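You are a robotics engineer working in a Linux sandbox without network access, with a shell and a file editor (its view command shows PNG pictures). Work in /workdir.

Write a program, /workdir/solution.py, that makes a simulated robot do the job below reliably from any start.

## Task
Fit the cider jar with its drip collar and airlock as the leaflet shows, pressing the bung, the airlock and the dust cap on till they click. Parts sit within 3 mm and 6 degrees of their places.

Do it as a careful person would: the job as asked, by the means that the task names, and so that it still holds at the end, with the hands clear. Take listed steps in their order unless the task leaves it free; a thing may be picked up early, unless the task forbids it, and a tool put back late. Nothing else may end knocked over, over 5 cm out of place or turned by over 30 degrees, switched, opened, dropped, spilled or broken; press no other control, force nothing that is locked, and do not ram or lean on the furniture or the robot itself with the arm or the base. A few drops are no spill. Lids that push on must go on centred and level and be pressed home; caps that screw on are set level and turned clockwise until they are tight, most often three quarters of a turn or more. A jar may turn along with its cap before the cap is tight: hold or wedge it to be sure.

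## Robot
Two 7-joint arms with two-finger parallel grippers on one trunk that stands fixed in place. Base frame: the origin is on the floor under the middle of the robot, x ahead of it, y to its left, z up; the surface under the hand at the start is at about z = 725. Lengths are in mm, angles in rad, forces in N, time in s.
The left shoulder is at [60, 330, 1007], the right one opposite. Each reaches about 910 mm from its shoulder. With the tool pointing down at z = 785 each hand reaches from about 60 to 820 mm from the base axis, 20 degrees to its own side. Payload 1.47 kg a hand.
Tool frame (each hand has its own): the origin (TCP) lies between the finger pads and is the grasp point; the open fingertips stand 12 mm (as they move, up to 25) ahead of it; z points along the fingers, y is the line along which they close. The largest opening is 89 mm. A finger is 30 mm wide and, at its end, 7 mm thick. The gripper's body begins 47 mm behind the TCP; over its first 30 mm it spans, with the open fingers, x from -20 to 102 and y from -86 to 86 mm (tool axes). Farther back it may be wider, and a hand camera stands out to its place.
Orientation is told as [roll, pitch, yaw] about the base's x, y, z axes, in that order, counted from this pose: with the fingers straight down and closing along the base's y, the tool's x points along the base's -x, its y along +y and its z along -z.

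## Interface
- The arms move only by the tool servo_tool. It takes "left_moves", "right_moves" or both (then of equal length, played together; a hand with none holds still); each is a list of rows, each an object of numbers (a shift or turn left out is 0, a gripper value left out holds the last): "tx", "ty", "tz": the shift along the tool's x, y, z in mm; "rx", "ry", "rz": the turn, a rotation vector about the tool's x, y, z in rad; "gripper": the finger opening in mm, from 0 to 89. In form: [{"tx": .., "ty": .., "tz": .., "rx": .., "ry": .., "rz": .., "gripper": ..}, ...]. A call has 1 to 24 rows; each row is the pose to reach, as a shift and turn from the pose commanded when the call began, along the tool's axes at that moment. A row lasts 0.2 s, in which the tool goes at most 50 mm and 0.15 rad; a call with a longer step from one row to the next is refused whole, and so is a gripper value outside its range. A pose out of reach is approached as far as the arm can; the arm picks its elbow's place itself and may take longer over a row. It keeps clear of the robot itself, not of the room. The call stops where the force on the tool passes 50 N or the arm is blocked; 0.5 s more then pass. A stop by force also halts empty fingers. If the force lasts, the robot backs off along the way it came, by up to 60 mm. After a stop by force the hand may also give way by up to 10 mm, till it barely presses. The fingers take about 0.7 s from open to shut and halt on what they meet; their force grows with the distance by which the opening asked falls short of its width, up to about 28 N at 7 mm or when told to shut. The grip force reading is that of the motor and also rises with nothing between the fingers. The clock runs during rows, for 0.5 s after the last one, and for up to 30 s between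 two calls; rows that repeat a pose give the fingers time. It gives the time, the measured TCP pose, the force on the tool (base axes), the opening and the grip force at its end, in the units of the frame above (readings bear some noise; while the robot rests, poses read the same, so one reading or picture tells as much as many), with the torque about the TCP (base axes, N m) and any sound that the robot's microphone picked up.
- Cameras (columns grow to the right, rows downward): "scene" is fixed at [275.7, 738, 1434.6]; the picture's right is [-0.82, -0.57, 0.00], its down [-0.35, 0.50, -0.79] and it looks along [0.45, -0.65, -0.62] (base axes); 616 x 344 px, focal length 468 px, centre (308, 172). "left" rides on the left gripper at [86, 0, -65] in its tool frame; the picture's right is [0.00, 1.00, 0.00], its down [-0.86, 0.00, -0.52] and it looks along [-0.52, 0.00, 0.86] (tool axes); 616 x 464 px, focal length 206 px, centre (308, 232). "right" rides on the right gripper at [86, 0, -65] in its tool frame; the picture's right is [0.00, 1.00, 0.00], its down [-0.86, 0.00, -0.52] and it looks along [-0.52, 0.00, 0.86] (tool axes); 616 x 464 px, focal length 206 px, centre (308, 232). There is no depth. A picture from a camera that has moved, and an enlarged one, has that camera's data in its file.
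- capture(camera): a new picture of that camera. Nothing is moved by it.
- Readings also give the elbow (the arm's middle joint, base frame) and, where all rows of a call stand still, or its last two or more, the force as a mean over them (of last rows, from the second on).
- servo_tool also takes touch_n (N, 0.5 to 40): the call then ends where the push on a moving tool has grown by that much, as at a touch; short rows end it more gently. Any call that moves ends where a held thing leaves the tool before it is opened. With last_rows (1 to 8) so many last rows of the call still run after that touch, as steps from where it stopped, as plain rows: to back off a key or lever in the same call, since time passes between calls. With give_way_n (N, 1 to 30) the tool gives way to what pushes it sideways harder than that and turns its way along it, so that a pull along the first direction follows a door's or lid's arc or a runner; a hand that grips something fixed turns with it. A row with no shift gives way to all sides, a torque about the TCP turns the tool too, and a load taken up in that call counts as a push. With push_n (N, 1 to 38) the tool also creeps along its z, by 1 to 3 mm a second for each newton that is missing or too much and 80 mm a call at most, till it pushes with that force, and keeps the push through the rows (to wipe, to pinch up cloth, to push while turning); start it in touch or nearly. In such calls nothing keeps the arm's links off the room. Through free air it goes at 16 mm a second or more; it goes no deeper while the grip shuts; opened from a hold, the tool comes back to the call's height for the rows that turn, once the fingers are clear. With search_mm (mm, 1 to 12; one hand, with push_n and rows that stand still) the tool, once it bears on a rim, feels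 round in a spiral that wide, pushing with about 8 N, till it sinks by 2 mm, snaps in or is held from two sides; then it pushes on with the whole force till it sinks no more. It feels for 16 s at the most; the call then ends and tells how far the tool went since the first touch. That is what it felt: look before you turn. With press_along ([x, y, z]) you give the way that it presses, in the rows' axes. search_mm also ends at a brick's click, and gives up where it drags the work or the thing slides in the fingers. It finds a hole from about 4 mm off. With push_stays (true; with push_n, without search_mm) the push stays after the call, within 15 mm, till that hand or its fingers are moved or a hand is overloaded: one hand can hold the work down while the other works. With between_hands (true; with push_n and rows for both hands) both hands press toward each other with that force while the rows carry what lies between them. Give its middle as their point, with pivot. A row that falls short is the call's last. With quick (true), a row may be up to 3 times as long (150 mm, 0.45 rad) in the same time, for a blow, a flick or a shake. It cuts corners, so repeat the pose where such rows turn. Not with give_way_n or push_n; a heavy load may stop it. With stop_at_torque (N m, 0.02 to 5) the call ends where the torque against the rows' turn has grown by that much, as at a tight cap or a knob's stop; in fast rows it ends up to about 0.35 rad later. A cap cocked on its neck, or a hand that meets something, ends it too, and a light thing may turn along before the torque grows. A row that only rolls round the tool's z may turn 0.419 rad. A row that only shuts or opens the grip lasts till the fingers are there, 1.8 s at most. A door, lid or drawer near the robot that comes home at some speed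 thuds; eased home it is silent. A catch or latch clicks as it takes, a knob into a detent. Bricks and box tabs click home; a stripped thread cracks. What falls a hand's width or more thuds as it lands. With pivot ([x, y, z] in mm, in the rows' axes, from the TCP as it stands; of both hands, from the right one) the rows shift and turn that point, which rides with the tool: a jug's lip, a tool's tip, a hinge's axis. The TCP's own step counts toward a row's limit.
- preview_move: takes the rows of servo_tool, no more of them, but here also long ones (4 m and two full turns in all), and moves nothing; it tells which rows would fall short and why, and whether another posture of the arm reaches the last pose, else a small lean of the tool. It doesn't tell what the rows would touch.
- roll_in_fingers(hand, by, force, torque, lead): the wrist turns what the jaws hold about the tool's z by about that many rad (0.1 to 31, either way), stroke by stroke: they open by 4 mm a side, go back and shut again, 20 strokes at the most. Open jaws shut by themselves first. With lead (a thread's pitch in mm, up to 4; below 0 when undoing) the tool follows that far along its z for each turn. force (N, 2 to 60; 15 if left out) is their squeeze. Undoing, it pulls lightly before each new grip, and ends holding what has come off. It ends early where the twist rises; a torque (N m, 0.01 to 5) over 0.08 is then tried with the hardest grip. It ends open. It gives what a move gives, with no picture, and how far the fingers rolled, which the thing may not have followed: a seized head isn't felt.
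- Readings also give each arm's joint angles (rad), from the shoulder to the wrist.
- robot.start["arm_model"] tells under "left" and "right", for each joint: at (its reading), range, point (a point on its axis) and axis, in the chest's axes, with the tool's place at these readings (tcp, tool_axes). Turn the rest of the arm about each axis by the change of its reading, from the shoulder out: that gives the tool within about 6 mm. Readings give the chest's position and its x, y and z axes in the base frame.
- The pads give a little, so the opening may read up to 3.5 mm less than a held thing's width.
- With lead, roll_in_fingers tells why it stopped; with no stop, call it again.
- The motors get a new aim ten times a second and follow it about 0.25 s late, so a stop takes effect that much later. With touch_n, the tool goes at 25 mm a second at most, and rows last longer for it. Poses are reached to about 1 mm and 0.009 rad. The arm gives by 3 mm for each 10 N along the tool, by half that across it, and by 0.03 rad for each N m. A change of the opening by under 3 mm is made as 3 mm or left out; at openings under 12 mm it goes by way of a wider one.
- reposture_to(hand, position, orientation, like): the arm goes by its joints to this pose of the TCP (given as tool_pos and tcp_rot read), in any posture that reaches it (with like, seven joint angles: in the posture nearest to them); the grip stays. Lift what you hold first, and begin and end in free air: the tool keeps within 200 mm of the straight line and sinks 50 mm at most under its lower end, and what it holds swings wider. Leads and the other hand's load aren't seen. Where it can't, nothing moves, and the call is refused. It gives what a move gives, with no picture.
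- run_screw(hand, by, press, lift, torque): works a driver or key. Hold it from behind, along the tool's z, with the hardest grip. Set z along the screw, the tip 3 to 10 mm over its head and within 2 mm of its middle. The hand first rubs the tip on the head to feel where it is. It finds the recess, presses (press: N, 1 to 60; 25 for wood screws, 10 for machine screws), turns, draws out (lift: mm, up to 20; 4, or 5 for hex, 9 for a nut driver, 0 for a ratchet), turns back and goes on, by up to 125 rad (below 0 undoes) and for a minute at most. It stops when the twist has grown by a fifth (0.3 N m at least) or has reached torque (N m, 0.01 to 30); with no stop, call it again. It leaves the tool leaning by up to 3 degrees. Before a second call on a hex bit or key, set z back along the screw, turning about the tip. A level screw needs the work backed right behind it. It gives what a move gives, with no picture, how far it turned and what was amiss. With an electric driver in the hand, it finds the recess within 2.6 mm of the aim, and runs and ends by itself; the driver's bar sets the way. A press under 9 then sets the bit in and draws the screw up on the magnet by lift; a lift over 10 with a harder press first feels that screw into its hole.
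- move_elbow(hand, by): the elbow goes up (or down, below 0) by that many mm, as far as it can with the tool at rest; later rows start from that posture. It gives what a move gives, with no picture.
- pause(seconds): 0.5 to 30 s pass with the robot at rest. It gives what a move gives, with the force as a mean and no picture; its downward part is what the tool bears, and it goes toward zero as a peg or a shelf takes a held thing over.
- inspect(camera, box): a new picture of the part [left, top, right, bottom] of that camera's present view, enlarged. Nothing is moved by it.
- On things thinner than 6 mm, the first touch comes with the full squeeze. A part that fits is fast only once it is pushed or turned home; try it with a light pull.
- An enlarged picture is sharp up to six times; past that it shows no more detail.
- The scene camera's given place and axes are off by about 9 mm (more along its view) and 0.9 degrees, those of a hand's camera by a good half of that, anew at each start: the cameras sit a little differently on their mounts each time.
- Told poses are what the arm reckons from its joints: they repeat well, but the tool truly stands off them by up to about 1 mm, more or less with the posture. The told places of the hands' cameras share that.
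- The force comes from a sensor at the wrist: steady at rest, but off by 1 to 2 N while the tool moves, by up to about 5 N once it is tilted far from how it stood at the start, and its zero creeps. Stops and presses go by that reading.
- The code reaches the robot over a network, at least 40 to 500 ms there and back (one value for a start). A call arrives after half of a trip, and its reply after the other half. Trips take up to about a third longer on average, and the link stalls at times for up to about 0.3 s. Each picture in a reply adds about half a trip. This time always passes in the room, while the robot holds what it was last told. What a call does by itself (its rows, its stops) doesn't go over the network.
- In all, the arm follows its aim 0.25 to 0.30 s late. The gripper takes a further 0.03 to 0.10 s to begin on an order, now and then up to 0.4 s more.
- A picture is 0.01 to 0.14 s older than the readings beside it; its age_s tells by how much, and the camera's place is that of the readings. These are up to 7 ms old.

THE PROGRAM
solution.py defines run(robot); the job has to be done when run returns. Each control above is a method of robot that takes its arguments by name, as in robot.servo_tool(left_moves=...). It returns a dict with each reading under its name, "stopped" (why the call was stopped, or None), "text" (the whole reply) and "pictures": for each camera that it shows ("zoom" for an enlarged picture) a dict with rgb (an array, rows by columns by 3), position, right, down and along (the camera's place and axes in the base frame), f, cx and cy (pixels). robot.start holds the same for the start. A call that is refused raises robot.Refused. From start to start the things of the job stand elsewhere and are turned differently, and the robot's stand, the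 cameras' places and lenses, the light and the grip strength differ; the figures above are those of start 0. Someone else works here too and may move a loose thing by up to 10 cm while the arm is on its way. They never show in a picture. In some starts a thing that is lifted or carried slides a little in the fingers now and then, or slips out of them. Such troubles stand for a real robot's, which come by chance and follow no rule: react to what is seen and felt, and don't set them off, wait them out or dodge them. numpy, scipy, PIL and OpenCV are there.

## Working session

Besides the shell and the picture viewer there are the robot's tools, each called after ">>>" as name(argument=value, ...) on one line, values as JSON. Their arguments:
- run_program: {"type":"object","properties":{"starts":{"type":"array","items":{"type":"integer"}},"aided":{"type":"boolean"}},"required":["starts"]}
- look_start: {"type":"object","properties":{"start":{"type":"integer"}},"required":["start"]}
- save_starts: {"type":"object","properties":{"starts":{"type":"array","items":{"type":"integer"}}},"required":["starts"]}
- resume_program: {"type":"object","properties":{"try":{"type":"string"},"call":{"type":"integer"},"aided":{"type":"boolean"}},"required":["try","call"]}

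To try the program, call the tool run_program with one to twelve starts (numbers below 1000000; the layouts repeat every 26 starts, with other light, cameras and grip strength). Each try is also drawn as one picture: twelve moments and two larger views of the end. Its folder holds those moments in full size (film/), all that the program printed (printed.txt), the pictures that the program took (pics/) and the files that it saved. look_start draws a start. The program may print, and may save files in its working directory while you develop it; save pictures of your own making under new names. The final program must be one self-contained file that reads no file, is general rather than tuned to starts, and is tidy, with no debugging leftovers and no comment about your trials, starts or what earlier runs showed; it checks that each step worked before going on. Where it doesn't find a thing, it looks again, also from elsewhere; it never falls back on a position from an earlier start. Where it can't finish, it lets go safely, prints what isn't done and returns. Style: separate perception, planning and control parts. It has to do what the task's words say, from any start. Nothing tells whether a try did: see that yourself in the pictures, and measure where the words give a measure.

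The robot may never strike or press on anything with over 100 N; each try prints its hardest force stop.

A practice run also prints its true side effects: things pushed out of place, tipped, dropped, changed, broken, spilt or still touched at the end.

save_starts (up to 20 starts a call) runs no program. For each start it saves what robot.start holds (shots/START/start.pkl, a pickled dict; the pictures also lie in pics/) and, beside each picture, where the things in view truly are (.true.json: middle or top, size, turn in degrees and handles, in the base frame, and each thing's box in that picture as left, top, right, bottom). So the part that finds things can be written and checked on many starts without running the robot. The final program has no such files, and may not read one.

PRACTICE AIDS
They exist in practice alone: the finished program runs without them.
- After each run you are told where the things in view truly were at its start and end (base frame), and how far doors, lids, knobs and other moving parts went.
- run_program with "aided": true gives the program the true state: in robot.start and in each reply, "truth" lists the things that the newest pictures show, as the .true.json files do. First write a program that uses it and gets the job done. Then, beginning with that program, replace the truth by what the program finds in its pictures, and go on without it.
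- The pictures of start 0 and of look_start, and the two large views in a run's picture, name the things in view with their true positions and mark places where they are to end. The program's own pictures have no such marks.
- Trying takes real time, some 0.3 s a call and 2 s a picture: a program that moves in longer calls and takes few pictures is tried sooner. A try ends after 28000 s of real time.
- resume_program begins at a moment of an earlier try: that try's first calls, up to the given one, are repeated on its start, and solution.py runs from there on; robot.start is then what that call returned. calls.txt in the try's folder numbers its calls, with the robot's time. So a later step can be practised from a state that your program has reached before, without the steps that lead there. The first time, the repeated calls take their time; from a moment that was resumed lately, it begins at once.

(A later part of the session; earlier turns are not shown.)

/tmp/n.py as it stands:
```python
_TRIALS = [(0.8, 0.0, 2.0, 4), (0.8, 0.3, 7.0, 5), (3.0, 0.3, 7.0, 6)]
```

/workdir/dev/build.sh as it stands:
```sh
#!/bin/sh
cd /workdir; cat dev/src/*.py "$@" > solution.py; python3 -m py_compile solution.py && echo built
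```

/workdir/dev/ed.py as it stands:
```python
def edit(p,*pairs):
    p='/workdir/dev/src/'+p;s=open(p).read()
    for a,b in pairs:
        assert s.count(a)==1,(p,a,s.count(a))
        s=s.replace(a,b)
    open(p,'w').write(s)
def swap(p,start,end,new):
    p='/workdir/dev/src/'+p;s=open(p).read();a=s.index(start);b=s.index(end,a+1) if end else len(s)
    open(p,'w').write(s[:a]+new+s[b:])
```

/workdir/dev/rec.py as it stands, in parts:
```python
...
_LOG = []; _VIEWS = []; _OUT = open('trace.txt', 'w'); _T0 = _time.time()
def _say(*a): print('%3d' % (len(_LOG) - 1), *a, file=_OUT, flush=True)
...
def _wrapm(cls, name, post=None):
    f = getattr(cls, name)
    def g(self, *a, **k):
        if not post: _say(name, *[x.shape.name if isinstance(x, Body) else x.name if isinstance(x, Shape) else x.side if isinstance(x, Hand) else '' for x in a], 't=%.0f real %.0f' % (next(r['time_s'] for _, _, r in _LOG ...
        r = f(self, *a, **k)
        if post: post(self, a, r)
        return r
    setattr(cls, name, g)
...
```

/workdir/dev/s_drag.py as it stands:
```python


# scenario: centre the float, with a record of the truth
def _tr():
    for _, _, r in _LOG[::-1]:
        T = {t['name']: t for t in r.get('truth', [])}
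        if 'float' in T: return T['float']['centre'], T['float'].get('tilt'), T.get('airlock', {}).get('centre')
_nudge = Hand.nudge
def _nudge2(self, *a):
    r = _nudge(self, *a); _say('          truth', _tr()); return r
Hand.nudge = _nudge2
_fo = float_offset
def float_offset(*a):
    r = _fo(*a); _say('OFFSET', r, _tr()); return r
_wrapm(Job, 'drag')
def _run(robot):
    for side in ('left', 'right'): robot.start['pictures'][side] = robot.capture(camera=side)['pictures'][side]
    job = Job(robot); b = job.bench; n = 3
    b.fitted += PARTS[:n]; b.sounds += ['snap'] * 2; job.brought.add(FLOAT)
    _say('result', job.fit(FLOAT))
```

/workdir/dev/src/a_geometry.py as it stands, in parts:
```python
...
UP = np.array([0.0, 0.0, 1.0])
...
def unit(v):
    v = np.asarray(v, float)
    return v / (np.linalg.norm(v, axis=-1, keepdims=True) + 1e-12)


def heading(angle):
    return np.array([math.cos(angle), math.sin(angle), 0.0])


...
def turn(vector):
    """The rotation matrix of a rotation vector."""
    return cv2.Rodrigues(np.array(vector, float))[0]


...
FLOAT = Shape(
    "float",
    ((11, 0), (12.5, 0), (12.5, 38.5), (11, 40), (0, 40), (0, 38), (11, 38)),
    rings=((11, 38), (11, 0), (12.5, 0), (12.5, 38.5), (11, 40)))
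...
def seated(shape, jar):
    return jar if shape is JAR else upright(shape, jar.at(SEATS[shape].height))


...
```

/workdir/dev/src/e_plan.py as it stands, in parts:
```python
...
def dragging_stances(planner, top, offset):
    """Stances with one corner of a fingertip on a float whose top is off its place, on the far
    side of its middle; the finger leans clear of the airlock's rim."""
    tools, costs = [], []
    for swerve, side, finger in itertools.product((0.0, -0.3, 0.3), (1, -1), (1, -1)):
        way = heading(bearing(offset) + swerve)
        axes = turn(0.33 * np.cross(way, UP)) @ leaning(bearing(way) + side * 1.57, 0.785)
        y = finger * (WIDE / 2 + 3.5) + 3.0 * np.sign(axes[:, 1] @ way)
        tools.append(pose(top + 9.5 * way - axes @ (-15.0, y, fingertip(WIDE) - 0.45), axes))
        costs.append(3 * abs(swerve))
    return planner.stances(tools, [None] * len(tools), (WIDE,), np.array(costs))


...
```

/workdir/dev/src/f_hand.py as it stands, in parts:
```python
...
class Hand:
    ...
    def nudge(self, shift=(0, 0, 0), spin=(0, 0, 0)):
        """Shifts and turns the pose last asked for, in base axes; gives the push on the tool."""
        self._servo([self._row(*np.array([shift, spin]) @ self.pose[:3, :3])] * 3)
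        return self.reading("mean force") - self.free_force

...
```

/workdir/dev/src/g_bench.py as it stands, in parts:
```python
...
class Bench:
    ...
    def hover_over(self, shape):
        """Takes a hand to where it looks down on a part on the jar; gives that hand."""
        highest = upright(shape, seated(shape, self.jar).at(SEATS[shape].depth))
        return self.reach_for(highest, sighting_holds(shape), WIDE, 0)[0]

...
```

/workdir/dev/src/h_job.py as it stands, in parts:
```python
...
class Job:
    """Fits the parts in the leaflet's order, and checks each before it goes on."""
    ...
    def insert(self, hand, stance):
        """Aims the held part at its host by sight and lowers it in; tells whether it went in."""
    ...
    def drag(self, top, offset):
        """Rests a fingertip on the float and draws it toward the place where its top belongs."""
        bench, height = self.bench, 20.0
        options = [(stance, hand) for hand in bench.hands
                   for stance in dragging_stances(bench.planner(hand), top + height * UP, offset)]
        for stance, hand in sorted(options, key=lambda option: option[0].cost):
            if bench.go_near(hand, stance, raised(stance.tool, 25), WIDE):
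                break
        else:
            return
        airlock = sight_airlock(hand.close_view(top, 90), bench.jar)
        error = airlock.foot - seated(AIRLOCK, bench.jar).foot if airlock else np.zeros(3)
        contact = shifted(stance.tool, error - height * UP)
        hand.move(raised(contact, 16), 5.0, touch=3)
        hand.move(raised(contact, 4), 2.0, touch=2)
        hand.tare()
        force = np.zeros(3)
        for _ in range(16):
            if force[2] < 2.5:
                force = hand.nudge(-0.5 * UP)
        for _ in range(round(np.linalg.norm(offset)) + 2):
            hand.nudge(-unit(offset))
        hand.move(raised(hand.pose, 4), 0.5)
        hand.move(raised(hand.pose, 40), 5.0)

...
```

```bash
cd /workdir; sed -n '/OFFSET/,$p' runs/051*/trace.txt | cut -c1-170
```

```text
 48 OFFSET [-1.27 -3.13  0.  ] ([643.0, 208.0, 932.0], 0, [644.0, 212.0, 922.0])
 48 drag   t=385 real 95
 49       grip left 70.0 -> 70.5 0.2
 52     fit_upright airlock [645.43 211.37 922.42] [0. 0. 1.] sup 0.88 n 42 ev 18  ERR [ 1.43 -0.63  0.42] 0.1s
 55       nudge [0. 0. 0.]  at [629.56 179.35 990.51] F [0.64 0.38 0.69]
 55           truth ([643.0, 208.0, 932.0], 0, [644.0, 212.0, 922.0])
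 56       nudge [-0.  -0.  -0.5]  at [629.76 179.35 989.41] F [-0.08  0.   -0.02]
 56           truth ([643.0, 208.0, 932.0], 0, [644.0, 212.0, 922.0])
 57       nudge [-0.  -0.  -0.5]  at [629.76 179.25 989.51] F [-0.07 -0.02 -0.01]
 57           truth ([643.0, 208.0, 932.0], 0, [644.0, 212.0, 922.0])
 58       nudge [-0.  -0.  -0.5]  at [629.66 179.45 988.41] F [ 0.1  -0.02  0.29]
 58           truth ([643.0, 208.0, 932.0], 0, [644.0, 212.0, 922.0])
 59       nudge [-0.  -0.  -0.5]  at [629.66 179.45 988.41] F [0.09 0.02 0.37]
 59           truth ([643.0, 208.0, 932.0], 0, [644.0, 212.0, 922.0])
 60       nudge [-0.  -0.  -0.5]  at [629.56 179.45 988.01] F [-0.07 -0.13  1.62]
 60           truth ([643.0, 209.0, 932.0], 0, [644.0, 212.0, 922.0])
 61       nudge [-0.  -0.  -0.5]  at [629.56 179.45 987.81] F [ 0.08 -0.26  2.39]
 61           truth ([643.0, 209.0, 932.0], 0, [644.0, 212.0, 922.0])
 62       nudge [-0.  -0.  -0.5]  at [629.56 179.45 987.81] F [ 0.12 -0.32  2.46]
 62           truth ([643.0, 209.0, 932.0], 0, [644.0, 212.0, 922.0])
 63       nudge [-0.  -0.  -0.5]  at [629.76 179.75 987.32] F [ 0.07 -0.06  3.33]
 63           truth ([643.0, 208.0, 932.0], 0, [644.0, 212.0, 922.0])
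 64       nudge [ 0.38  0.93 -0.  ]  at [630.16 180.55 987.11] F [-0.09 -0.37  2.71]
 64           truth ([643.0, 209.0, 932.0], 0, [644.0, 212.0, 922.0])
 65       nudge [ 0.38  0.93 -0.  ]  at [630.66 181.05 986.81] F [-0.06 -0.49  2.73]
 65           truth ([643.0, 209.0, 932.0], 0, [644.0, 212.0, 922.0])
 66       nudge [ 0.38  0.93 -0.  ]  at [630.96 181.65 986.41] F [-0.04 -0.6   2.76]
 66           truth ([643.0, 209.0, 932.0], 0, [644.0, 212.0, 922.0])
 67       nudge [ 0.38  0.93 -0.  ]  at [631.66 182.55 986.61] F [-0.22 -0.76  2.07]
 67           truth ([643.0, 209.0, 932.0], 1, [644.0, 212.0, 922.0])
 68       nudge [ 0.38  0.93 -0.  ]  at [631.76 183.45 986.22] F [-0.15 -0.69  2.13]
 68           truth ([643.0, 209.0, 932.0], 1, [644.0, 212.0, 922.0])
 71       grip left 70.0 -> 70.5 0.0
 74     fit_upright airlock [645.5  211.56 921.52] [0. 0. 1.] sup 0.82 n 240 ev 89  ERR [ 1.5  -0.44 -0.48] 0.1s
 74 OFFSET [-0.62 -2.81  0.  ] ([644.0, 209.0, 932.0], 0, [644.0, 212.0, 922.0])
 74 drag   t=423 real 150
 75       grip left 70.0 -> 70.5 0.2
 78     fit_upright airlock [645.51 211.43 922.49] [0. 0. 1.] sup 0.88 n 38 ev 16  ERR [ 1.51 -0.57  0.49] 0.1s
 81       nudge [0. 0. 0.]  at [635.73 176.82 991.08] F [ 0.09 -0.07  0.15]
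 81           truth ([644.0, 209.0, 932.0], 0, [644.0, 212.0, 922.0])
 82       nudge [-0.  -0.  -0.5]  at [635.73 176.92 989.88] F [ 0.07 -0.01  0.1 ]
 82           truth ([644.0, 209.0, 932.0], 0, [644.0, 212.0, 922.0])
 83       nudge [-0.  -0.  -0.5]  at [635.63 176.92 989.88] F [ 0.06 -0.02  0.16]
 83           truth ([644.0, 209.0, 932.0], 0, [644.0, 212.0, 922.0])
 84       nudge [-0.  -0.  -0.5]  at [635.73 176.82 988.88] F [-0.04 -0.01  0.18]
 84           truth ([644.0, 209.0, 932.0], 0, [644.0, 212.0, 922.0])
 85       nudge [-0.  -0.  -0.5]  at [635.73 176.92 988.88] F [-0.05 -0.01  0.2 ]
 85           truth ([644.0, 209.0, 932.0], 0, [644.0, 212.0, 922.0])
 86       nudge [-0.  -0.  -0.5]  at [635.73 176.92 988.88] F [-0.04 -0.04  0.23]
 86           truth ([644.0, 209.0, 932.0], 0, [644.0, 212.0, 922.0])
 87       nudge [-0.  -0.  -0.5]  at [635.73 177.22 988.08] F [0.07 0.03 0.88]
 87           truth ([644.0, 209.0, 932.0], 0, [644.0, 212.0, 922.0])
 88       nudge [-0.  -0.  -0.5]  at [635.73 177.12 988.08] F [ 0.19 -0.03  1.11]
 88           truth ([644.0, 209.0, 932.0], 0, [644.0, 212.0, 922.0])
 89       nudge [-0.  -0.  -0.5]  at [635.83 177.62 987.58] F [-0.22 -0.32  2.34]
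 89           truth ([644.0, 209.0, 932.0], 0, [644.0, 212.0, 922.0])
 90       nudge [-0.  -0.  -0.5]  at [635.73 177.62 987.28] F [ 0.21 -0.28  2.9 ]
 90           truth ([644.0, 209.0, 932.0], 0, [644.0, 212.0, 922.0])
 91       nudge [ 0.22  0.98 -0.  ]  at [635.83 178.52 987.08] F [-0.03 -0.39  2.64]
 91           truth ([644.0, 209.0, 932.0], 0, [644.0, 212.0, 922.0])
 92       nudge [ 0.22  0.98 -0.  ]  at [636.33 179.02 986.78] F [-0.1  -0.36  2.61]
 92           truth ([644.0, 209.0, 932.0], 0, [644.0, 212.0, 922.0])
 93       nudge [ 0.22  0.98 -0.  ]  at [636.73 180.02 986.98] F [-0.13 -0.49  1.93]
 93           truth ([644.0, 209.0, 932.0], 1, [644.0, 212.0, 922.0])
 94       nudge [ 0.22  0.98 -0.  ]  at [636.43 181.22 986.58] F [ 0.09 -0.81  2.39]
 94           truth ([643.0, 210.0, 932.0], 1, [644.0, 212.0, 922.0])
 95       nudge [ 0.22  0.98 -0.  ]  at [636.83 182.12 986.68] F [-0.04 -0.67  2.27]
 95           truth ([644.0, 210.0, 933.0], 3, [644.0, 212.0, 922.0])
 98       grip left 70.0 -> 70.5 0.0
101     fit_upright airlock [645.33 211.51 921.7 ] [0. 0. 1.] sup 0.84 n 240 ev 94  ERR [ 1.33 -0.49 -0.3 ] 0.1s
101 OFFSET [-0.14 -1.91  0.  ] ([644.0, 210.0, 932.0], 0, [644.0, 212.0, 922.0])
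101 result True
```

```bash
cd /workdir; cat > /tmp/e1.py <<'EOF'
import sys; sys.path.insert(0,'/workdir/dev')
from ed import *
edit('e_plan.py',('turn(0.33 * np.cross(way, UP))','turn(0.5 * np.cross(way, UP))'),
 ('+ 3.0 * np.sign(axes[:, 1] @ way)','- 3.0 * np.sign(axes[:, 1] @ way)'))
edit('h_job.py',('round(np.linalg.norm(offset)) + 2','round(np.linalg.norm(offset)) + 3'))
EOF
python3 /tmp/e1.py; dev/build.sh dev/rec.py dev/s_drag.py
```

```text
built
```

>>> resume_program(try="042_start1041", call=232, aided=true)

```text
start 1041: the program ran to its end; ended at 559 s after 171 calls; force stops 0; side effects: none; picture: runs/052_start1041/film.png
truly, at the start (base frame, mm): cider jar middle [644.0, 212.0, 807.0], turned 99.0 degrees; drip collar middle [713.0, 380.0, 733.0], turned 141.0 degrees; float middle [543.0, 84.0, 745.0], turned 51.0 degrees; bung middle [620.0, 380.0, 742.0], turned 159.0 degrees; airlock middle [845.0, 178.0, 743.0], turned 3.0 degrees; dust cap middle [645.0, -163.0, 732.0], turned 24.0 degrees
truly, at the end (base frame, mm): cider jar middle [644.0, 212.0, 807.0], turned 99.0 degrees; drip collar middle [645.0, 211.0, 871.0], turned 129.0 degrees; float middle [643.0, 210.0, 932.0], turned 53.0 degrees; bung middle [644.0, 212.0, 892.0], turned 143.0 degrees; airlock middle [644.0, 212.0, 922.0], turned -77.0 degrees; dust cap middle [645.0, -163.0, 732.0], turned 24.0 degrees; airlock holder middle [740.0, -40.0, 739.0], turned -90.0 degrees
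```

```bash
cd /workdir; sed -n '/OFFSET/,$p' runs/052*/trace.txt | cut -c1-170
```

```text
 47 OFFSET [-1.26 -3.13  0.  ] ([643.0, 208.0, 932.0], 0, [644.0, 212.0, 922.0])
 47 drag   t=386 real 100
 48       grip left 70.0 -> 70.5 0.1
 51     fit_upright airlock [645.47 211.41 922.08] [0. 0. 1.] sup 0.66 n 29 ev 6  ERR [ 1.47 -0.59  0.08] 0.1s
 54       nudge [0. 0. 0.]  at [630.86 180.   996.29] F [0.64 0.31 0.64]
 54           truth ([643.0, 208.0, 932.0], 0, [644.0, 212.0, 922.0])
 55       nudge [-0.  -0.  -0.5]  at [630.86 180.   996.29] F [0.   0.01 0.01]
 55           truth ([643.0, 208.0, 932.0], 0, [644.0, 212.0, 922.0])
 56       nudge [-0.  -0.  -0.5]  at [630.86 179.8  994.99] F [-0.07  0.03 -0.13]
 56           truth ([643.0, 208.0, 932.0], 0, [644.0, 212.0, 922.0])
 57       nudge [-0.  -0.  -0.5]  at [630.86 179.8  995.09] F [-0.07  0.01 -0.1 ]
 57           truth ([643.0, 208.0, 932.0], 0, [644.0, 212.0, 922.0])
 58       nudge [-0.  -0.  -0.5]  at [630.76 179.9  994.29] F [ 0.05  0.   -0.1 ]
 58           truth ([643.0, 208.0, 932.0], 0, [644.0, 212.0, 922.0])
 59       nudge [-0.  -0.  -0.5]  at [630.76 179.9  994.39] F [ 0.04 -0.02 -0.1 ]
 59           truth ([643.0, 208.0, 932.0], 0, [644.0, 212.0, 922.0])
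 60       nudge [-0.  -0.  -0.5]  at [630.26 179.2  993.39] F [0.15 0.1  0.26]
 60           truth ([643.0, 208.0, 932.0], 0, [644.0, 212.0, 922.0])
 61       nudge [-0.  -0.  -0.5]  at [630.26 179.2  993.39] F [ 0.13 -0.02  0.31]
 61           truth ([643.0, 208.0, 932.0], 0, [644.0, 212.0, 922.0])
 62       nudge [-0.  -0.  -0.5]  at [630.26 179.3  992.99] F [-0.04  0.    1.49]
 62           truth ([643.0, 208.0, 932.0], 0, [644.0, 212.0, 922.0])
 63       nudge [-0.  -0.  -0.5]  at [630.16 179.3  992.89] F [ 0.2  -0.09  1.98]
 63           truth ([643.0, 208.0, 932.0], 0, [644.0, 212.0, 922.0])
 64       nudge [-0.  -0.  -0.5]  at [630.16 179.4  992.9 ] F [ 0.3  -0.19  2.52]
 64           truth ([643.0, 208.0, 932.0], 0, [644.0, 212.0, 922.0])
 65       nudge [ 0.37  0.93 -0.  ]  at [630.66 180.2  991.89] F [ 0.12 -0.47  2.22]
 65           truth ([643.0, 208.0, 932.0], 0, [644.0, 212.0, 922.0])
 66       nudge [ 0.37  0.93 -0.  ]  at [631.16 180.9  991.59] F [-0.13 -0.67  2.03]
 66           truth ([643.0, 209.0, 932.0], 0, [644.0, 212.0, 922.0])
 67       nudge [ 0.37  0.93 -0.  ]  at [631.86 181.8  991.69] F [-0.28 -0.62  1.45]
 67           truth ([644.0, 210.0, 932.0], 0, [644.0, 212.0, 922.0])
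 68       nudge [ 0.37  0.93 -0.  ]  at [632.06 182.8  991.39] F [-0.46 -0.56  1.79]
 68           truth ([644.0, 210.0, 932.0], 0, [644.0, 212.0, 922.0])
 69       nudge [ 0.37  0.93 -0.  ]  at [632.56 183.5  991.99] F [-0.2  -0.54  1.58]
 69           truth ([645.0, 211.0, 932.0], 0, [644.0, 212.0, 922.0])
 70       nudge [ 0.37  0.93 -0.  ]  at [633.16 184.4  991.59] F [-0.28 -0.59  1.74]
 70           truth ([645.0, 212.0, 932.0], 0, [644.0, 212.0, 922.0])
 73       grip left 70.0 -> 70.5 0.1
 76     fit_upright airlock [645.45 211.4  921.44] [0. 0. 1.] sup 0.82 n 240 ev 89  ERR [ 1.45 -0.6  -0.56] 0.1s
 76 OFFSET [1.37 2.96 0.  ] ([646.0, 215.0, 932.0], 0, [644.0, 212.0, 922.0])
 76 drag   t=427 real 164
 77       grip left 70.0 -> 70.5 0.0
 80     fit_upright airlock [646.34 210.26 921.96] [0. 0. 1.] sup 0.66 n 30 ev 6  ERR [ 2.34 -1.74 -0.04] 0.1s
 83       nudge [0. 0. 0.]  at [658.7  243.12 996.15] F [0.27 0.27 0.88]
 83           truth ([646.0, 215.0, 932.0], 0, [644.0, 212.0, 922.0])
 84       nudge [-0.  -0.  -0.5]  at [658.7  243.12 996.15] F [-0.02  0.01 -0.01]
 84           truth ([646.0, 215.0, 932.0], 0, [644.0, 212.0, 922.0])
 85       nudge [-0.  -0.  -0.5]  at [658.7  243.02 995.25] F [ 0.13 -0.07  0.  ]
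 85           truth ([646.0, 215.0, 932.0], 0, [644.0, 212.0, 922.0])
 86       nudge [-0.  -0.  -0.5]  at [658.7  243.02 995.25] F [ 0.15 -0.06 -0.04]
 86           truth ([646.0, 215.0, 932.0], 0, [644.0, 212.0, 922.0])
 87       nudge [-0.  -0.  -0.5]  at [658.7  243.22 994.05] F [ 0.1  -0.11 -0.18]
 87           truth ([646.0, 215.0, 932.0], 0, [644.0, 212.0, 922.0])
 88       nudge [-0.  -0.  -0.5]  at [658.7  243.22 994.05] F [ 0.06 -0.07 -0.17]
 88           truth ([646.0, 215.0, 932.0], 0, [644.0, 212.0, 922.0])
 89       nudge [-0.  -0.  -0.5]  at [659.4  244.12 993.15] F [ 0.08 -0.08  0.23]
 89           truth ([646.0, 215.0, 932.0], 0, [644.0, 212.0, 922.0])
 90       nudge [-0.  -0.  -0.5]  at [659.4  244.02 993.05] F [0.12 0.03 0.18]
 90           truth ([646.0, 214.0, 932.0], 0, [644.0, 212.0, 922.0])
 91       nudge [-0.  -0.  -0.5]  at [659.3  244.02 992.65] F [0.06 0.1  1.61]
 91           truth ([646.0, 214.0, 932.0], 0, [644.0, 212.0, 922.0])
 92       nudge [-0.  -0.  -0.5]  at [659.   243.72 992.35] F [ 0.36 -0.06  2.48]
 92           truth ([646.0, 215.0, 932.0], 0, [644.0, 212.0, 922.0])
 93       nudge [-0.  -0.  -0.5]  at [659.   243.62 992.35] F [ 0.38 -0.17  2.58]
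 93           truth ([646.0, 215.0, 932.0], 0, [644.0, 212.0, 922.0])
 94       nudge [-0.42 -0.91 -0.  ]  at [658.6  242.71 991.75] F [0.77 0.25 2.24]
 94           truth ([646.0, 215.0, 932.0], 0, [644.0, 212.0, 922.0])
 95       nudge [-0.42 -0.91 -0.  ]  at [657.8  241.91 991.75] F [0.54 0.62 1.57]
 95           truth ([645.0, 214.0, 932.0], 0, [644.0, 212.0, 922.0])
 96       nudge [-0.42 -0.91 -0.  ]  at [657.2  241.11 991.45] F [0.49 0.73 1.76]
 96           truth ([644.0, 214.0, 932.0], 0, [644.0, 212.0, 922.0])
 97       nudge [-0.42 -0.91 -0.  ]  at [656.6  240.31 991.75] F [0.43 0.78 1.62]
 97           truth ([644.0, 213.0, 932.0], 0, [644.0, 212.0, 922.0])
 98       nudge [-0.42 -0.91 -0.  ]  at [656.5  239.41 991.35] F [0.11 0.76 1.7 ]
 98           truth ([644.0, 212.0, 932.0], 0, [644.0, 212.0, 922.0])
 99       nudge [-0.42 -0.91 -0.  ]  at [655.9  238.52 991.65] F [0.32 0.68 1.44]
 99           truth ([643.0, 211.0, 932.0], 0, [644.0, 212.0, 922.0])
102       grip left 70.0 -> 70.5 0.1
105     fit_upright airlock [645.09 211.54 921.56] [0. 0. 1.] sup 0.84 n 240 ev 94  ERR [ 1.09 -0.46 -0.44] 0.1s
105 OFFSET [-2.06 -2.51  0.  ] ([642.0, 209.0, 932.0], 0, [644.0, 212.0, 922.0])
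105 drag   t=467 real 228
106       grip left 70.0 -> 70.5 0.1
110     fit_upright airlock [645.36 210.77 922.55] [0. 0. 1.] sup 0.85 n 246 ev 97  ERR [ 1.36 -1.23  0.55] 0.1s
113       nudge [0. 0. 0.]  at [664.66 237.9  959.74] F [-0.13 -0.55 -1.04]
113           truth ([642.0, 209.0, 932.0], 0, [644.0, 212.0, 922.0])
114       nudge [-0.  -0.  -0.5]  at [664.66 237.9  959.74] F [ 0.01 -0.   -0.06]
114           truth ([642.0, 209.0, 932.0], 0, [644.0, 212.0, 922.0])
115       nudge [-0.  -0.  -0.5]  at [664.56 237.9  958.44] F [-0.04 -0.02 -0.1 ]
115           truth ([642.0, 209.0, 932.0], 0, [644.0, 212.0, 922.0])
116       nudge [-0.  -0.  -0.5]  at [664.66 237.9  958.54] F [-0.04 -0.03 -0.11]
116           truth ([642.0, 209.0, 932.0], 0, [644.0, 212.0, 922.0])
117       nudge [-0.  -0.  -0.5]  at [664.66 237.9  958.54] F [-0.04 -0.05 -0.12]
117           truth ([642.0, 209.0, 932.0], 0, [644.0, 212.0, 922.0])
118       nudge [-0.  -0.  -0.5]  at [664.56 237.8  957.64] F [-0.07 -0.1   0.04]
118           truth ([642.0, 209.0, 932.0], 0, [644.0, 212.0, 922.0])
119       nudge [-0.  -0.  -0.5]  at [664.66 237.8  957.74] F [-0.05 -0.12  0.03]
119           truth ([642.0, 209.0, 932.0], 0, [644.0, 212.0, 922.0])
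120       nudge [-0.  -0.  -0.5]  at [664.46 238.   956.64] F [ 0.01 -0.07  0.03]
120           truth ([642.0, 209.0, 932.0], 0, [644.0, 212.0, 922.0])
121       nudge [-0.  -0.  -0.5]  at [664.56 238.1  956.64] F [ 0.03 -0.05  0.03]
121           truth ([642.0, 209.0, 932.0], 0, [644.0, 212.0, 922.0])
122       nudge [-0.  -0.  -0.5]  at [664.06 237.3  956.04] F [0.42 0.25 0.55]
122           truth ([642.0, 209.0, 932.0], 1, [644.0, 212.0, 922.0])
123       nudge [-0.  -0.  -0.5]  at [664.06 237.3  956.04] F [0.59 0.36 0.84]
123           truth ([642.0, 209.0, 932.0], 1, [644.0, 212.0, 922.0])
124       nudge [-0.  -0.  -0.5]  at [664.06 237.4  955.64] F [0.57 0.2  2.06]
124           truth ([642.0, 209.0, 932.0], 0, [644.0, 212.0, 922.0])
125       nudge [-0.  -0.  -0.5]  at [664.06 237.5  955.54] F [0.64 0.09 2.75]
125           truth ([642.0, 209.0, 932.0], 0, [644.0, 212.0, 922.0])
126       nudge [ 0.63  0.77 -0.  ]  at [664.46 237.72 955.13] F [-0.14 -0.26  2.88]
126           truth ([642.0, 209.0, 932.0], 0, [644.0, 212.0, 922.0])
127       nudge [ 0.63  0.77 -0.  ]  at [664.46 237.71 955.13] F [-0.72 -0.17  2.85]
127           truth ([642.0, 209.0, 932.0], 0, [644.0, 212.0, 922.0])
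128       nudge [ 0.63  0.77 -0.  ]  at [665.36 238.41 954.93] F [-0.99 -0.79  3.08]
128           truth ([643.0, 210.0, 932.0], 0, [644.0, 212.0, 922.0])
129       nudge [ 0.63  0.77 -0.  ]  at [666.06 238.91 954.83] F [-0.97 -0.82  3.18]
129           truth ([644.0, 210.0, 932.0], 0, [644.0, 212.0, 922.0])
130       nudge [ 0.63  0.77 -0.  ]  at [667.06 239.91 954.73] F [-0.97 -0.76  3.28]
130           truth ([645.0, 211.0, 932.0], 0, [644.0, 212.0, 922.0])
131       nudge [ 0.63  0.77 -0.  ]  at [667.36 240.21 954.73] F [-1.18 -0.85  3.3 ]
131           truth ([645.0, 211.0, 932.0], 0, [644.0, 212.0, 922.0])
134       grip left 70.0 -> 70.5 0.0
138     fit_upright airlock [645.38 211.76 921.56] [0. 0. 1.] sup 0.82 n 240 ev 88  ERR [ 1.38 -0.24 -0.44] 0.1s
138 OFFSET [1.82 1.3  0.  ] ([646.0, 213.0, 932.0], 0, [644.0, 212.0, 922.0])
138 drag   t=512 real 291
139       grip left 70.0 -> 70.5 0.0
143     fit_upright airlock [644.84 210.43 922.48] [0. 0. 1.] sup 0.91 n 31 ev 14  ERR [ 0.84 -1.57  0.48] 0.1s
146       nudge [0. 0. 0.]  at [671.95 232.15 997.13] F [0.27 0.6  0.92]
146           truth ([646.0, 213.0, 932.0], 0, [644.0, 212.0, 922.0])
147       nudge [-0.  -0.  -0.5]  at [671.85 232.15 997.13] F [0.   0.02 0.02]
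147           truth ([646.0, 213.0, 932.0], 0, [644.0, 212.0, 922.0])
148       nudge [-0.  -0.  -0.5]  at [671.95 232.35 995.93] F [-0.06  0.05 -0.15]
148           truth ([646.0, 213.0, 932.0], 0, [644.0, 212.0, 922.0])
149       nudge [-0.  -0.  -0.5]  at [671.95 232.35 995.93] F [-0.03  0.06 -0.13]
149           truth ([646.0, 213.0, 932.0], 0, [644.0, 212.0, 922.0])
150       nudge [-0.  -0.  -0.5]  at [672.05 231.95 994.83] F [-0.04 -0.03 -0.14]
150           truth ([646.0, 213.0, 932.0], 0, [644.0, 212.0, 922.0])
151       nudge [-0.  -0.  -0.5]  at [672.05 231.95 994.83] F [-0.05 -0.02 -0.14]
151           truth ([646.0, 213.0, 932.0], 0, [644.0, 212.0, 922.0])
152       nudge [-0.  -0.  -0.5]  at [671.95 232.15 994.03] F [-0.07  0.   -0.14]
152           truth ([646.0, 213.0, 932.0], 0, [644.0, 212.0, 922.0])
153       nudge [-0.  -0.  -0.5]  at [671.95 232.15 994.03] F [-0.06  0.01 -0.14]
153           truth ([646.0, 213.0, 932.0], 0, [644.0, 212.0, 922.0])
154       nudge [-0.  -0.  -0.5]  at [671.85 232.25 993.43] F [-0.12  0.13  0.44]
154           truth ([646.0, 213.0, 932.0], 0, [644.0, 212.0, 922.0])
155       nudge [-0.  -0.  -0.5]  at [671.85 232.25 993.33] F [-0.04  0.13  0.85]
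155           truth ([646.0, 213.0, 932.0], 0, [644.0, 212.0, 922.0])
156       nudge [-0.  -0.  -0.5]  at [671.95 232.25 993.03] F [-0.4   0.43  2.01]
156           truth ([646.0, 213.0, 932.0], 0, [644.0, 212.0, 922.0])
157       nudge [-0.  -0.  -0.5]  at [671.95 232.25 992.93] F [-0.32  0.15  2.35]
157           truth ([646.0, 213.0, 932.0], 0, [644.0, 212.0, 922.0])
158       nudge [-0.  -0.  -0.5]  at [671.95 232.25 992.93] F [-0.37  0.09  2.34]
158           truth ([646.0, 213.0, 932.0], 0, [644.0, 212.0, 922.0])
159       nudge [-0.  -0.  -0.5]  at [672.05 231.84 991.73] F [-0.56 -0.09  2.97]
159           truth ([647.0, 213.0, 932.0], 2, [644.0, 212.0, 922.0])
160       nudge [-0.81 -0.58 -0.  ]  at [671.85 231.65 991.73] F [-0.46 -0.1   2.75]
160           truth ([647.0, 213.0, 932.0], 1, [644.0, 212.0, 922.0])
161       nudge [-0.81 -0.58 -0.  ]  at [671.05 230.94 991.53] F [-0.29  0.03  2.63]
161           truth ([647.0, 213.0, 932.0], 0, [644.0, 212.0, 922.0])
162       nudge [-0.81 -0.58 -0.  ]  at [671.05 230.94 991.53] F [-0.21 -0.03  2.55]
162           truth ([647.0, 213.0, 932.0], 0, [644.0, 212.0, 922.0])
163       nudge [-0.81 -0.58 -0.  ]  at [669.55 230.55 990.63] F [ 0.62 -0.12  2.01]
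163           truth ([646.0, 213.0, 932.0], 0, [644.0, 212.0, 922.0])
164       nudge [-0.81 -0.58 -0.  ]  at [668.95 229.75 990.93] F [0.26 0.55 1.51]
164           truth ([645.0, 212.0, 932.0], 0, [644.0, 212.0, 922.0])
167       grip left 70.0 -> 70.5 0.0
171     fit_upright airlock [645.37 211.6  921.51] [0. 0. 1.] sup 0.83 n 240 ev 91  ERR [ 1.37 -0.4  -0.49] 0.1s
171 OFFSET [-1.44 -1.31  0.  ] ([643.0, 210.0, 932.0], 0, [644.0, 212.0, 922.0])
171 result True
```

```bash
cd /workdir; cat > /tmp/e1.py <<'EOF'
import sys; sys.path.insert(0,'/workdir/dev')
from ed import *
edit('h_job.py',('''        force = np.zeros(3)
        for _ in range(16):
            if force[2] < 2.5:
                force = hand.nudge(-0.5 * UP)
        for _ in range(round(np.linalg.norm(offset)) + 3):
            hand.nudge(-unit(offset))
''','''        for _ in range(16):
            if hand.nudge(-0.5 * UP)[2] > 2.2:
                break
        for _ in range(3):
            hand.nudge(-offset / 3)
'''))
EOF
python3 /tmp/e1.py
cat > dev/s_off.py <<'EOF'


# scenario: let the float down off-centre on purpose, then let the job centre it
def _tr():
    for _, _, r in _LOG[::-1]:
        T = {t['name']: t for t in r.get('truth', [])}
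        if 'float' in T: return T['float']['centre'], T['float'].get('tilt'), T.get('airlock', {}).get('centre')
_fo = float_offset
def float_offset(*a):
    r = _fo(*a); _say('OFFSET', r, _tr()); return r
_wrapm(Job, 'drag')
_cf = Job.centre_float
def _cf2(self):
    b = self.bench; top = seated(FLOAT, b.jar).top
    rng = np.random.default_rng(int(1000 * _LOG[-1][2]['time_s']))
    _cf(self)
    for k in range(_ROUNDS):
        way = heading(rng.uniform(0, 6.28)); _say('SPOIL toward', -way)
        self.drag(top, 4.5 * way); b.hover_over(FLOAT)
        _cf(self)
Job.centre_float = _cf2
EOF
dev/build.sh dev/rec.py dev/s_drag.py
```

```text
built
```

>>> resume_program(try="042_start1041", call=232, aided=true)

```text
start 1041: the program ran to its end; ended at 425 s after 73 calls; force stops 0; side effects: none; picture: runs/053_start1041/film.png
truly, at the start (base frame, mm): cider jar middle [644.0, 212.0, 807.0], turned 99.0 degrees; drip collar middle [713.0, 380.0, 733.0], turned 141.0 degrees; float middle [543.0, 84.0, 745.0], turned 51.0 degrees; bung middle [620.0, 380.0, 742.0], turned 159.0 degrees; airlock middle [845.0, 178.0, 743.0], turned 3.0 degrees; dust cap middle [645.0, -163.0, 732.0], turned 24.0 degrees
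truly, at the end (base frame, mm): cider jar middle [644.0, 212.0, 807.0], turned 99.0 degrees; drip collar middle [645.0, 211.0, 871.0], turned 129.0 degrees; float middle [644.0, 211.0, 932.0], turned 54.0 degrees; bung middle [644.0, 212.0, 892.0], turned 143.0 degrees; airlock middle [644.0, 212.0, 922.0], turned -77.0 degrees; dust cap middle [645.0, -163.0, 732.0], turned 24.0 degrees; airlock holder middle [740.0, -40.0, 739.0], turned -90.0 degrees
```

```bash
cd /workdir; sed -n '/OFFSET/,$p' runs/053*/trace.txt | cut -c1-170; echo '_ROUNDS = 3' > /tmp/n.py;  dev/build.sh dev/rec.py dev/s_off.py /tmp/n.py
```

```text
 47 OFFSET [-1.28 -3.14  0.  ] ([643.0, 208.0, 932.0], 0, [644.0, 212.0, 922.0])
 47 drag   t=387 real 96
 48       grip left 70.0 -> 70.5 0.1
 51     fit_upright airlock [648.42 210.82 921.76] [0. 0. 1.] sup 0.63 n 29 ev 5  ERR [ 4.42 -1.18 -0.24] 0.1s
 54       nudge [0. 0. 0.]  at [631.4  180.46 996.66] F [0.66 0.28 0.56]
 54           truth ([643.0, 208.0, 932.0], 0, [644.0, 212.0, 922.0])
 55       nudge [-0.  -0.  -0.5]  at [631.4  180.46 996.56] F [ 0.   -0.03 -0.03]
 55           truth ([643.0, 208.0, 932.0], 0, [644.0, 212.0, 922.0])
 56       nudge [-0.  -0.  -0.5]  at [631.2  180.36 995.46] F [-0.06  0.02  0.13]
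 56           truth ([643.0, 208.0, 932.0], 0, [644.0, 212.0, 922.0])
 57       nudge [-0.  -0.  -0.5]  at [631.3  180.36 995.46] F [-0.06  0.    0.15]
 57           truth ([643.0, 208.0, 932.0], 0, [644.0, 212.0, 922.0])
 58       nudge [-0.  -0.  -0.5]  at [631.   180.36 994.46] F [-0.07 -0.04  0.05]
 58           truth ([643.0, 208.0, 932.0], 0, [644.0, 212.0, 922.0])
 59       nudge [-0.  -0.  -0.5]  at [631.1  180.36 994.46] F [-0.07 -0.09  0.11]
 59           truth ([643.0, 208.0, 932.0], 0, [644.0, 212.0, 922.0])
 60       nudge [-0.  -0.  -0.5]  at [631.3  180.16 993.56] F [-0.01  0.    0.34]
 60           truth ([643.0, 208.0, 932.0], 0, [644.0, 212.0, 922.0])
 61       nudge [-0.  -0.  -0.5]  at [631.3  180.16 993.56] F [0.01 0.02 0.35]
 61           truth ([643.0, 208.0, 932.0], 0, [644.0, 212.0, 922.0])
 62       nudge [-0.  -0.  -0.5]  at [631.3  180.16 993.16] F [-0.08 -0.03  1.64]
 62           truth ([643.0, 208.0, 932.0], 0, [644.0, 212.0, 922.0])
 63       nudge [-0.  -0.  -0.5]  at [631.2  180.26 993.06] F [ 0.06 -0.13  2.16]
 63           truth ([643.0, 208.0, 932.0], 0, [644.0, 212.0, 922.0])
 64       nudge [-0.  -0.  -0.5]  at [631.1  180.26 992.96] F [ 0.16 -0.19  2.65]
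 64           truth ([643.0, 208.0, 932.0], 0, [644.0, 212.0, 922.0])
 65       nudge [ 0.43  1.05 -0.  ]  at [631.7  181.16 992.26] F [ 0.11 -0.44  2.49]
 65           truth ([643.0, 209.0, 932.0], 0, [644.0, 212.0, 922.0])
 66       nudge [ 0.43  1.05 -0.  ]  at [632.   181.86 991.86] F [-0.1  -0.59  2.1 ]
 66           truth ([643.0, 209.0, 932.0], 0, [644.0, 212.0, 922.0])
 67       nudge [ 0.43  1.05 -0.  ]  at [632.7  182.56 992.36] F [-0.29 -0.67  1.63]
 67           truth ([644.0, 210.0, 932.0], 0, [644.0, 212.0, 922.0])
 70       grip left 70.0 -> 70.5 0.0
 73     fit_upright airlock [645.49 211.59 921.49] [0. 0. 1.] sup 0.83 n 240 ev 92  ERR [ 1.49 -0.41 -0.51] 0.1s
 73 OFFSET [-0.44 -0.74  0.  ] ([644.0, 211.0, 932.0], 0, [644.0, 212.0, 922.0])
 73 result True
built
```

>>> run_program(starts=[7,15,20,25], aided=true)

```text
start 7: the program crashed; ended at 244 s after 186 calls; force stops 0; side effects: none; picture: runs/054_start7/film.png
truly, at the start (base frame, mm): cider jar middle [569.0, -33.0, 807.0], turned -119.0 degrees; drip collar middle [559.0, 252.0, 733.0], turned -131.0 degrees; float middle [617.0, -190.0, 745.0], turned 29.0 degrees; bung middle [845.0, 188.0, 742.0], turned -130.0 degrees; airlock middle [651.0, 157.0, 743.0], turned -73.0 degrees; dust cap middle [835.0, -21.0, 732.0], turned 5.0 degrees
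truly, at the end (base frame, mm): cider jar middle [569.0, -33.0, 807.0], turned -119.0 degrees; drip collar middle [568.0, -32.0, 871.0], turned -154.0 degrees; float middle [569.0, -34.0, 932.0], turned 52.0 degrees; bung middle [569.0, -33.0, 892.0], turned -151.0 degrees; airlock middle [569.0, -33.0, 922.0], turned 156.0 degrees; dust cap middle [835.0, -21.0, 732.0], turned 5.0 degrees; airlock holder middle [740.0, -90.0, 739.0], turned -90.0 degrees
Traceback (most recent call last):
  File "solution.py", line 2268, in run
    try: _run(_Rec(robot))
         ~~~~^^^^^^^^^^^^^
  File "solution.py", line 2199, in run
    Job(robot).run()
    ~~~~~~~~~~~~~~^^
  File "solution.py", line 1860, in run
    if not self.fit(shape):
           ~~~~~~~~^^^^^^^
  File "solution.py", line 1888, in fit
    self.centre_float()
    ~~~~~~~~~~~~~~~~~^^
  File "solution.py", line 2286, in _cf2
    rng = np.random.default_rng(int(1000 * _LOG[-1][2]['time_s']))
                                           ~~~~~~~~~~~^^^^^^^^^^
KeyError: 'time_s'

start 15: the program crashed; ended at 284 s after 194 calls; force stops 0; side effects: none; picture: runs/054_start15/film.png
truly, at the start (base frame, mm): cider jar middle [729.0, 155.0, 807.0], turned -16.0 degrees; drip collar middle [572.0, 176.0, 733.0], turned -95.0 degrees; float middle [544.0, 106.0, 745.0], turned 118.0 degrees; bung middle [832.0, -73.0, 742.0], turned 59.0 degrees; airlock middle [585.0, -115.0, 743.0], turned 83.0 degrees; dust cap middle [606.0, -242.0, 732.0], turned -76.0 degrees
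truly, at the end (base frame, mm): cider jar middle [729.0, 155.0, 807.0], turned -16.0 degrees; drip collar middle [729.0, 155.0, 871.0], turned -61.0 degrees; float middle [729.0, 156.0, 932.0], turned 123.0 degrees; bung middle [729.0, 155.0, 892.0], turned 93.0 degrees; airlock middle [729.0, 155.0, 922.0], turned 161.0 degrees; dust cap middle [606.0, -242.0, 732.0], turned -76.0 degrees; leaflet middle [939.0, 274.0, 858.0], turned -91.0 degrees; airlock holder middle [740.0, -140.0, 739.0], turned -90.0 degrees
Traceback (most recent call last):
  File "solution.py", line 2268, in run
    try: _run(_Rec(robot))
         ~~~~^^^^^^^^^^^^^
  File "solution.py", line 2199, in run
    Job(robot).run()
    ~~~~~~~~~~~~~~^^
  File "solution.py", line 1860, in run
    if not self.fit(shape):
           ~~~~~~~~^^^^^^^
  File "solution.py", line 1888, in fit
    self.centre_float()
    ~~~~~~~~~~~~~~~~~^^
  File "solution.py", line 2286, in _cf2
    rng = np.random.default_rng(int(1000 * _LOG[-1][2]['time_s']))
                                           ~~~~~~~~~~~^^^^^^^^^^
KeyError: 'time_s'

start 20: the program crashed; ended at 304 s after 201 calls; force stops 0; side effects: none; picture: runs/054_start20/film.png
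truly, at the start (base frame, mm): cider jar middle [723.0, 385.0, 807.0], turned -161.0 degrees; drip collar middle [477.0, 387.0, 733.0], turned 151.0 degrees; float middle [589.0, -118.0, 745.0], turned 20.0 degrees; bung middle [599.0, 176.0, 742.0], turned -52.0 degrees; airlock middle [449.0, -104.0, 743.0], turned -26.0 degrees; dust cap middle [592.0, -237.0, 732.0], turned 66.0 degrees; airlock holder middle [690.0, -90.0, 739.0], turned -90.0 degrees
truly, at the end (base frame, mm): cider jar middle [723.0, 385.0, 807.0], turned -161.0 degrees; drip collar middle [723.0, 385.0, 871.0], turned 151.0 degrees; float middle [724.0, 384.0, 932.0], turned 75.0 degrees; bung middle [723.0, 385.0, 892.0], turned -41.0 degrees; airlock middle [723.0, 385.0, 922.0], turned 180.0 degrees; dust cap middle [592.0, -237.0, 732.0], turned 66.0 degrees; leaflet middle [955.0, 393.0, 858.0], turned -90.0 degrees
Traceback (most recent call last):
  File "solution.py", line 2268, in run
    try: _run(_Rec(robot))
         ~~~~^^^^^^^^^^^^^
  File "solution.py", line 2199, in run
    Job(robot).run()
    ~~~~~~~~~~~~~~^^
  File "solution.py", line 1860, in run
    if not self.fit(shape):
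           ~~~~~~~~^^^^^^^
  File "solution.py", line 1888, in fit
    self.centre_float()
    ~~~~~~~~~~~~~~~~~^^
  File "solution.py", line 2286, in _cf2
    rng = np.random.default_rng(int(1000 * _LOG[-1][2]['time_s']))
                                           ~~~~~~~~~~~^^^^^^^^^^
KeyError: 'time_s'

start 25: the program crashed; ended at 267 s after 203 calls; force stops 0; side effects: none; picture: runs/054_start25/film.png
truly, at the start (base frame, mm): cider jar middle [472.0, 65.0, 807.0], turned -131.0 degrees; drip collar middle [593.0, 356.0, 733.0], turned 72.0 degrees; float middle [795.0, 105.0, 745.0], turned -164.0 degrees; bung middle [625.0, 142.0, 742.0], turned 119.0 degrees; airlock middle [656.0, 68.0, 743.0], turned -118.0 degrees; dust cap middle [452.0, -231.0, 732.0], turned 111.0 degrees
truly, at the end (base frame, mm): cider jar middle [472.0, 65.0, 807.0], turned -131.0 degrees; drip collar middle [473.0, 64.0, 871.0], turned 27.0 degrees; float middle [473.0, 65.0, 932.0], turned -171.0 degrees; bung middle [472.0, 65.0, 892.0], turned 86.0 degrees; airlock middle [472.0, 65.0, 922.0], turned 145.0 degrees; dust cap middle [452.0, -231.0, 732.0], turned 111.0 degrees; airlock holder middle [690.0, -90.0, 739.0], turned -90.0 degrees
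Traceback (most recent call last):
  File "solution.py", line 2268, in run
    try: _run(_Rec(robot))
         ~~~~^^^^^^^^^^^^^
  File "solution.py", line 2199, in run
    Job(robot).run()
    ~~~~~~~~~~~~~~^^
  File "solution.py", line 1860, in run
    if not self.fit(shape):
           ~~~~~~~~^^^^^^^
  File "solution.py", line 1888, in fit
    self.centre_float()
    ~~~~~~~~~~~~~~~~~^^
  File "solution.py", line 2286, in _cf2
    rng = np.random.default_rng(int(1000 * _LOG[-1][2]['time_s']))
                                           ~~~~~~~~~~~^^^^^^^^^^
KeyError: 'time_s'
```

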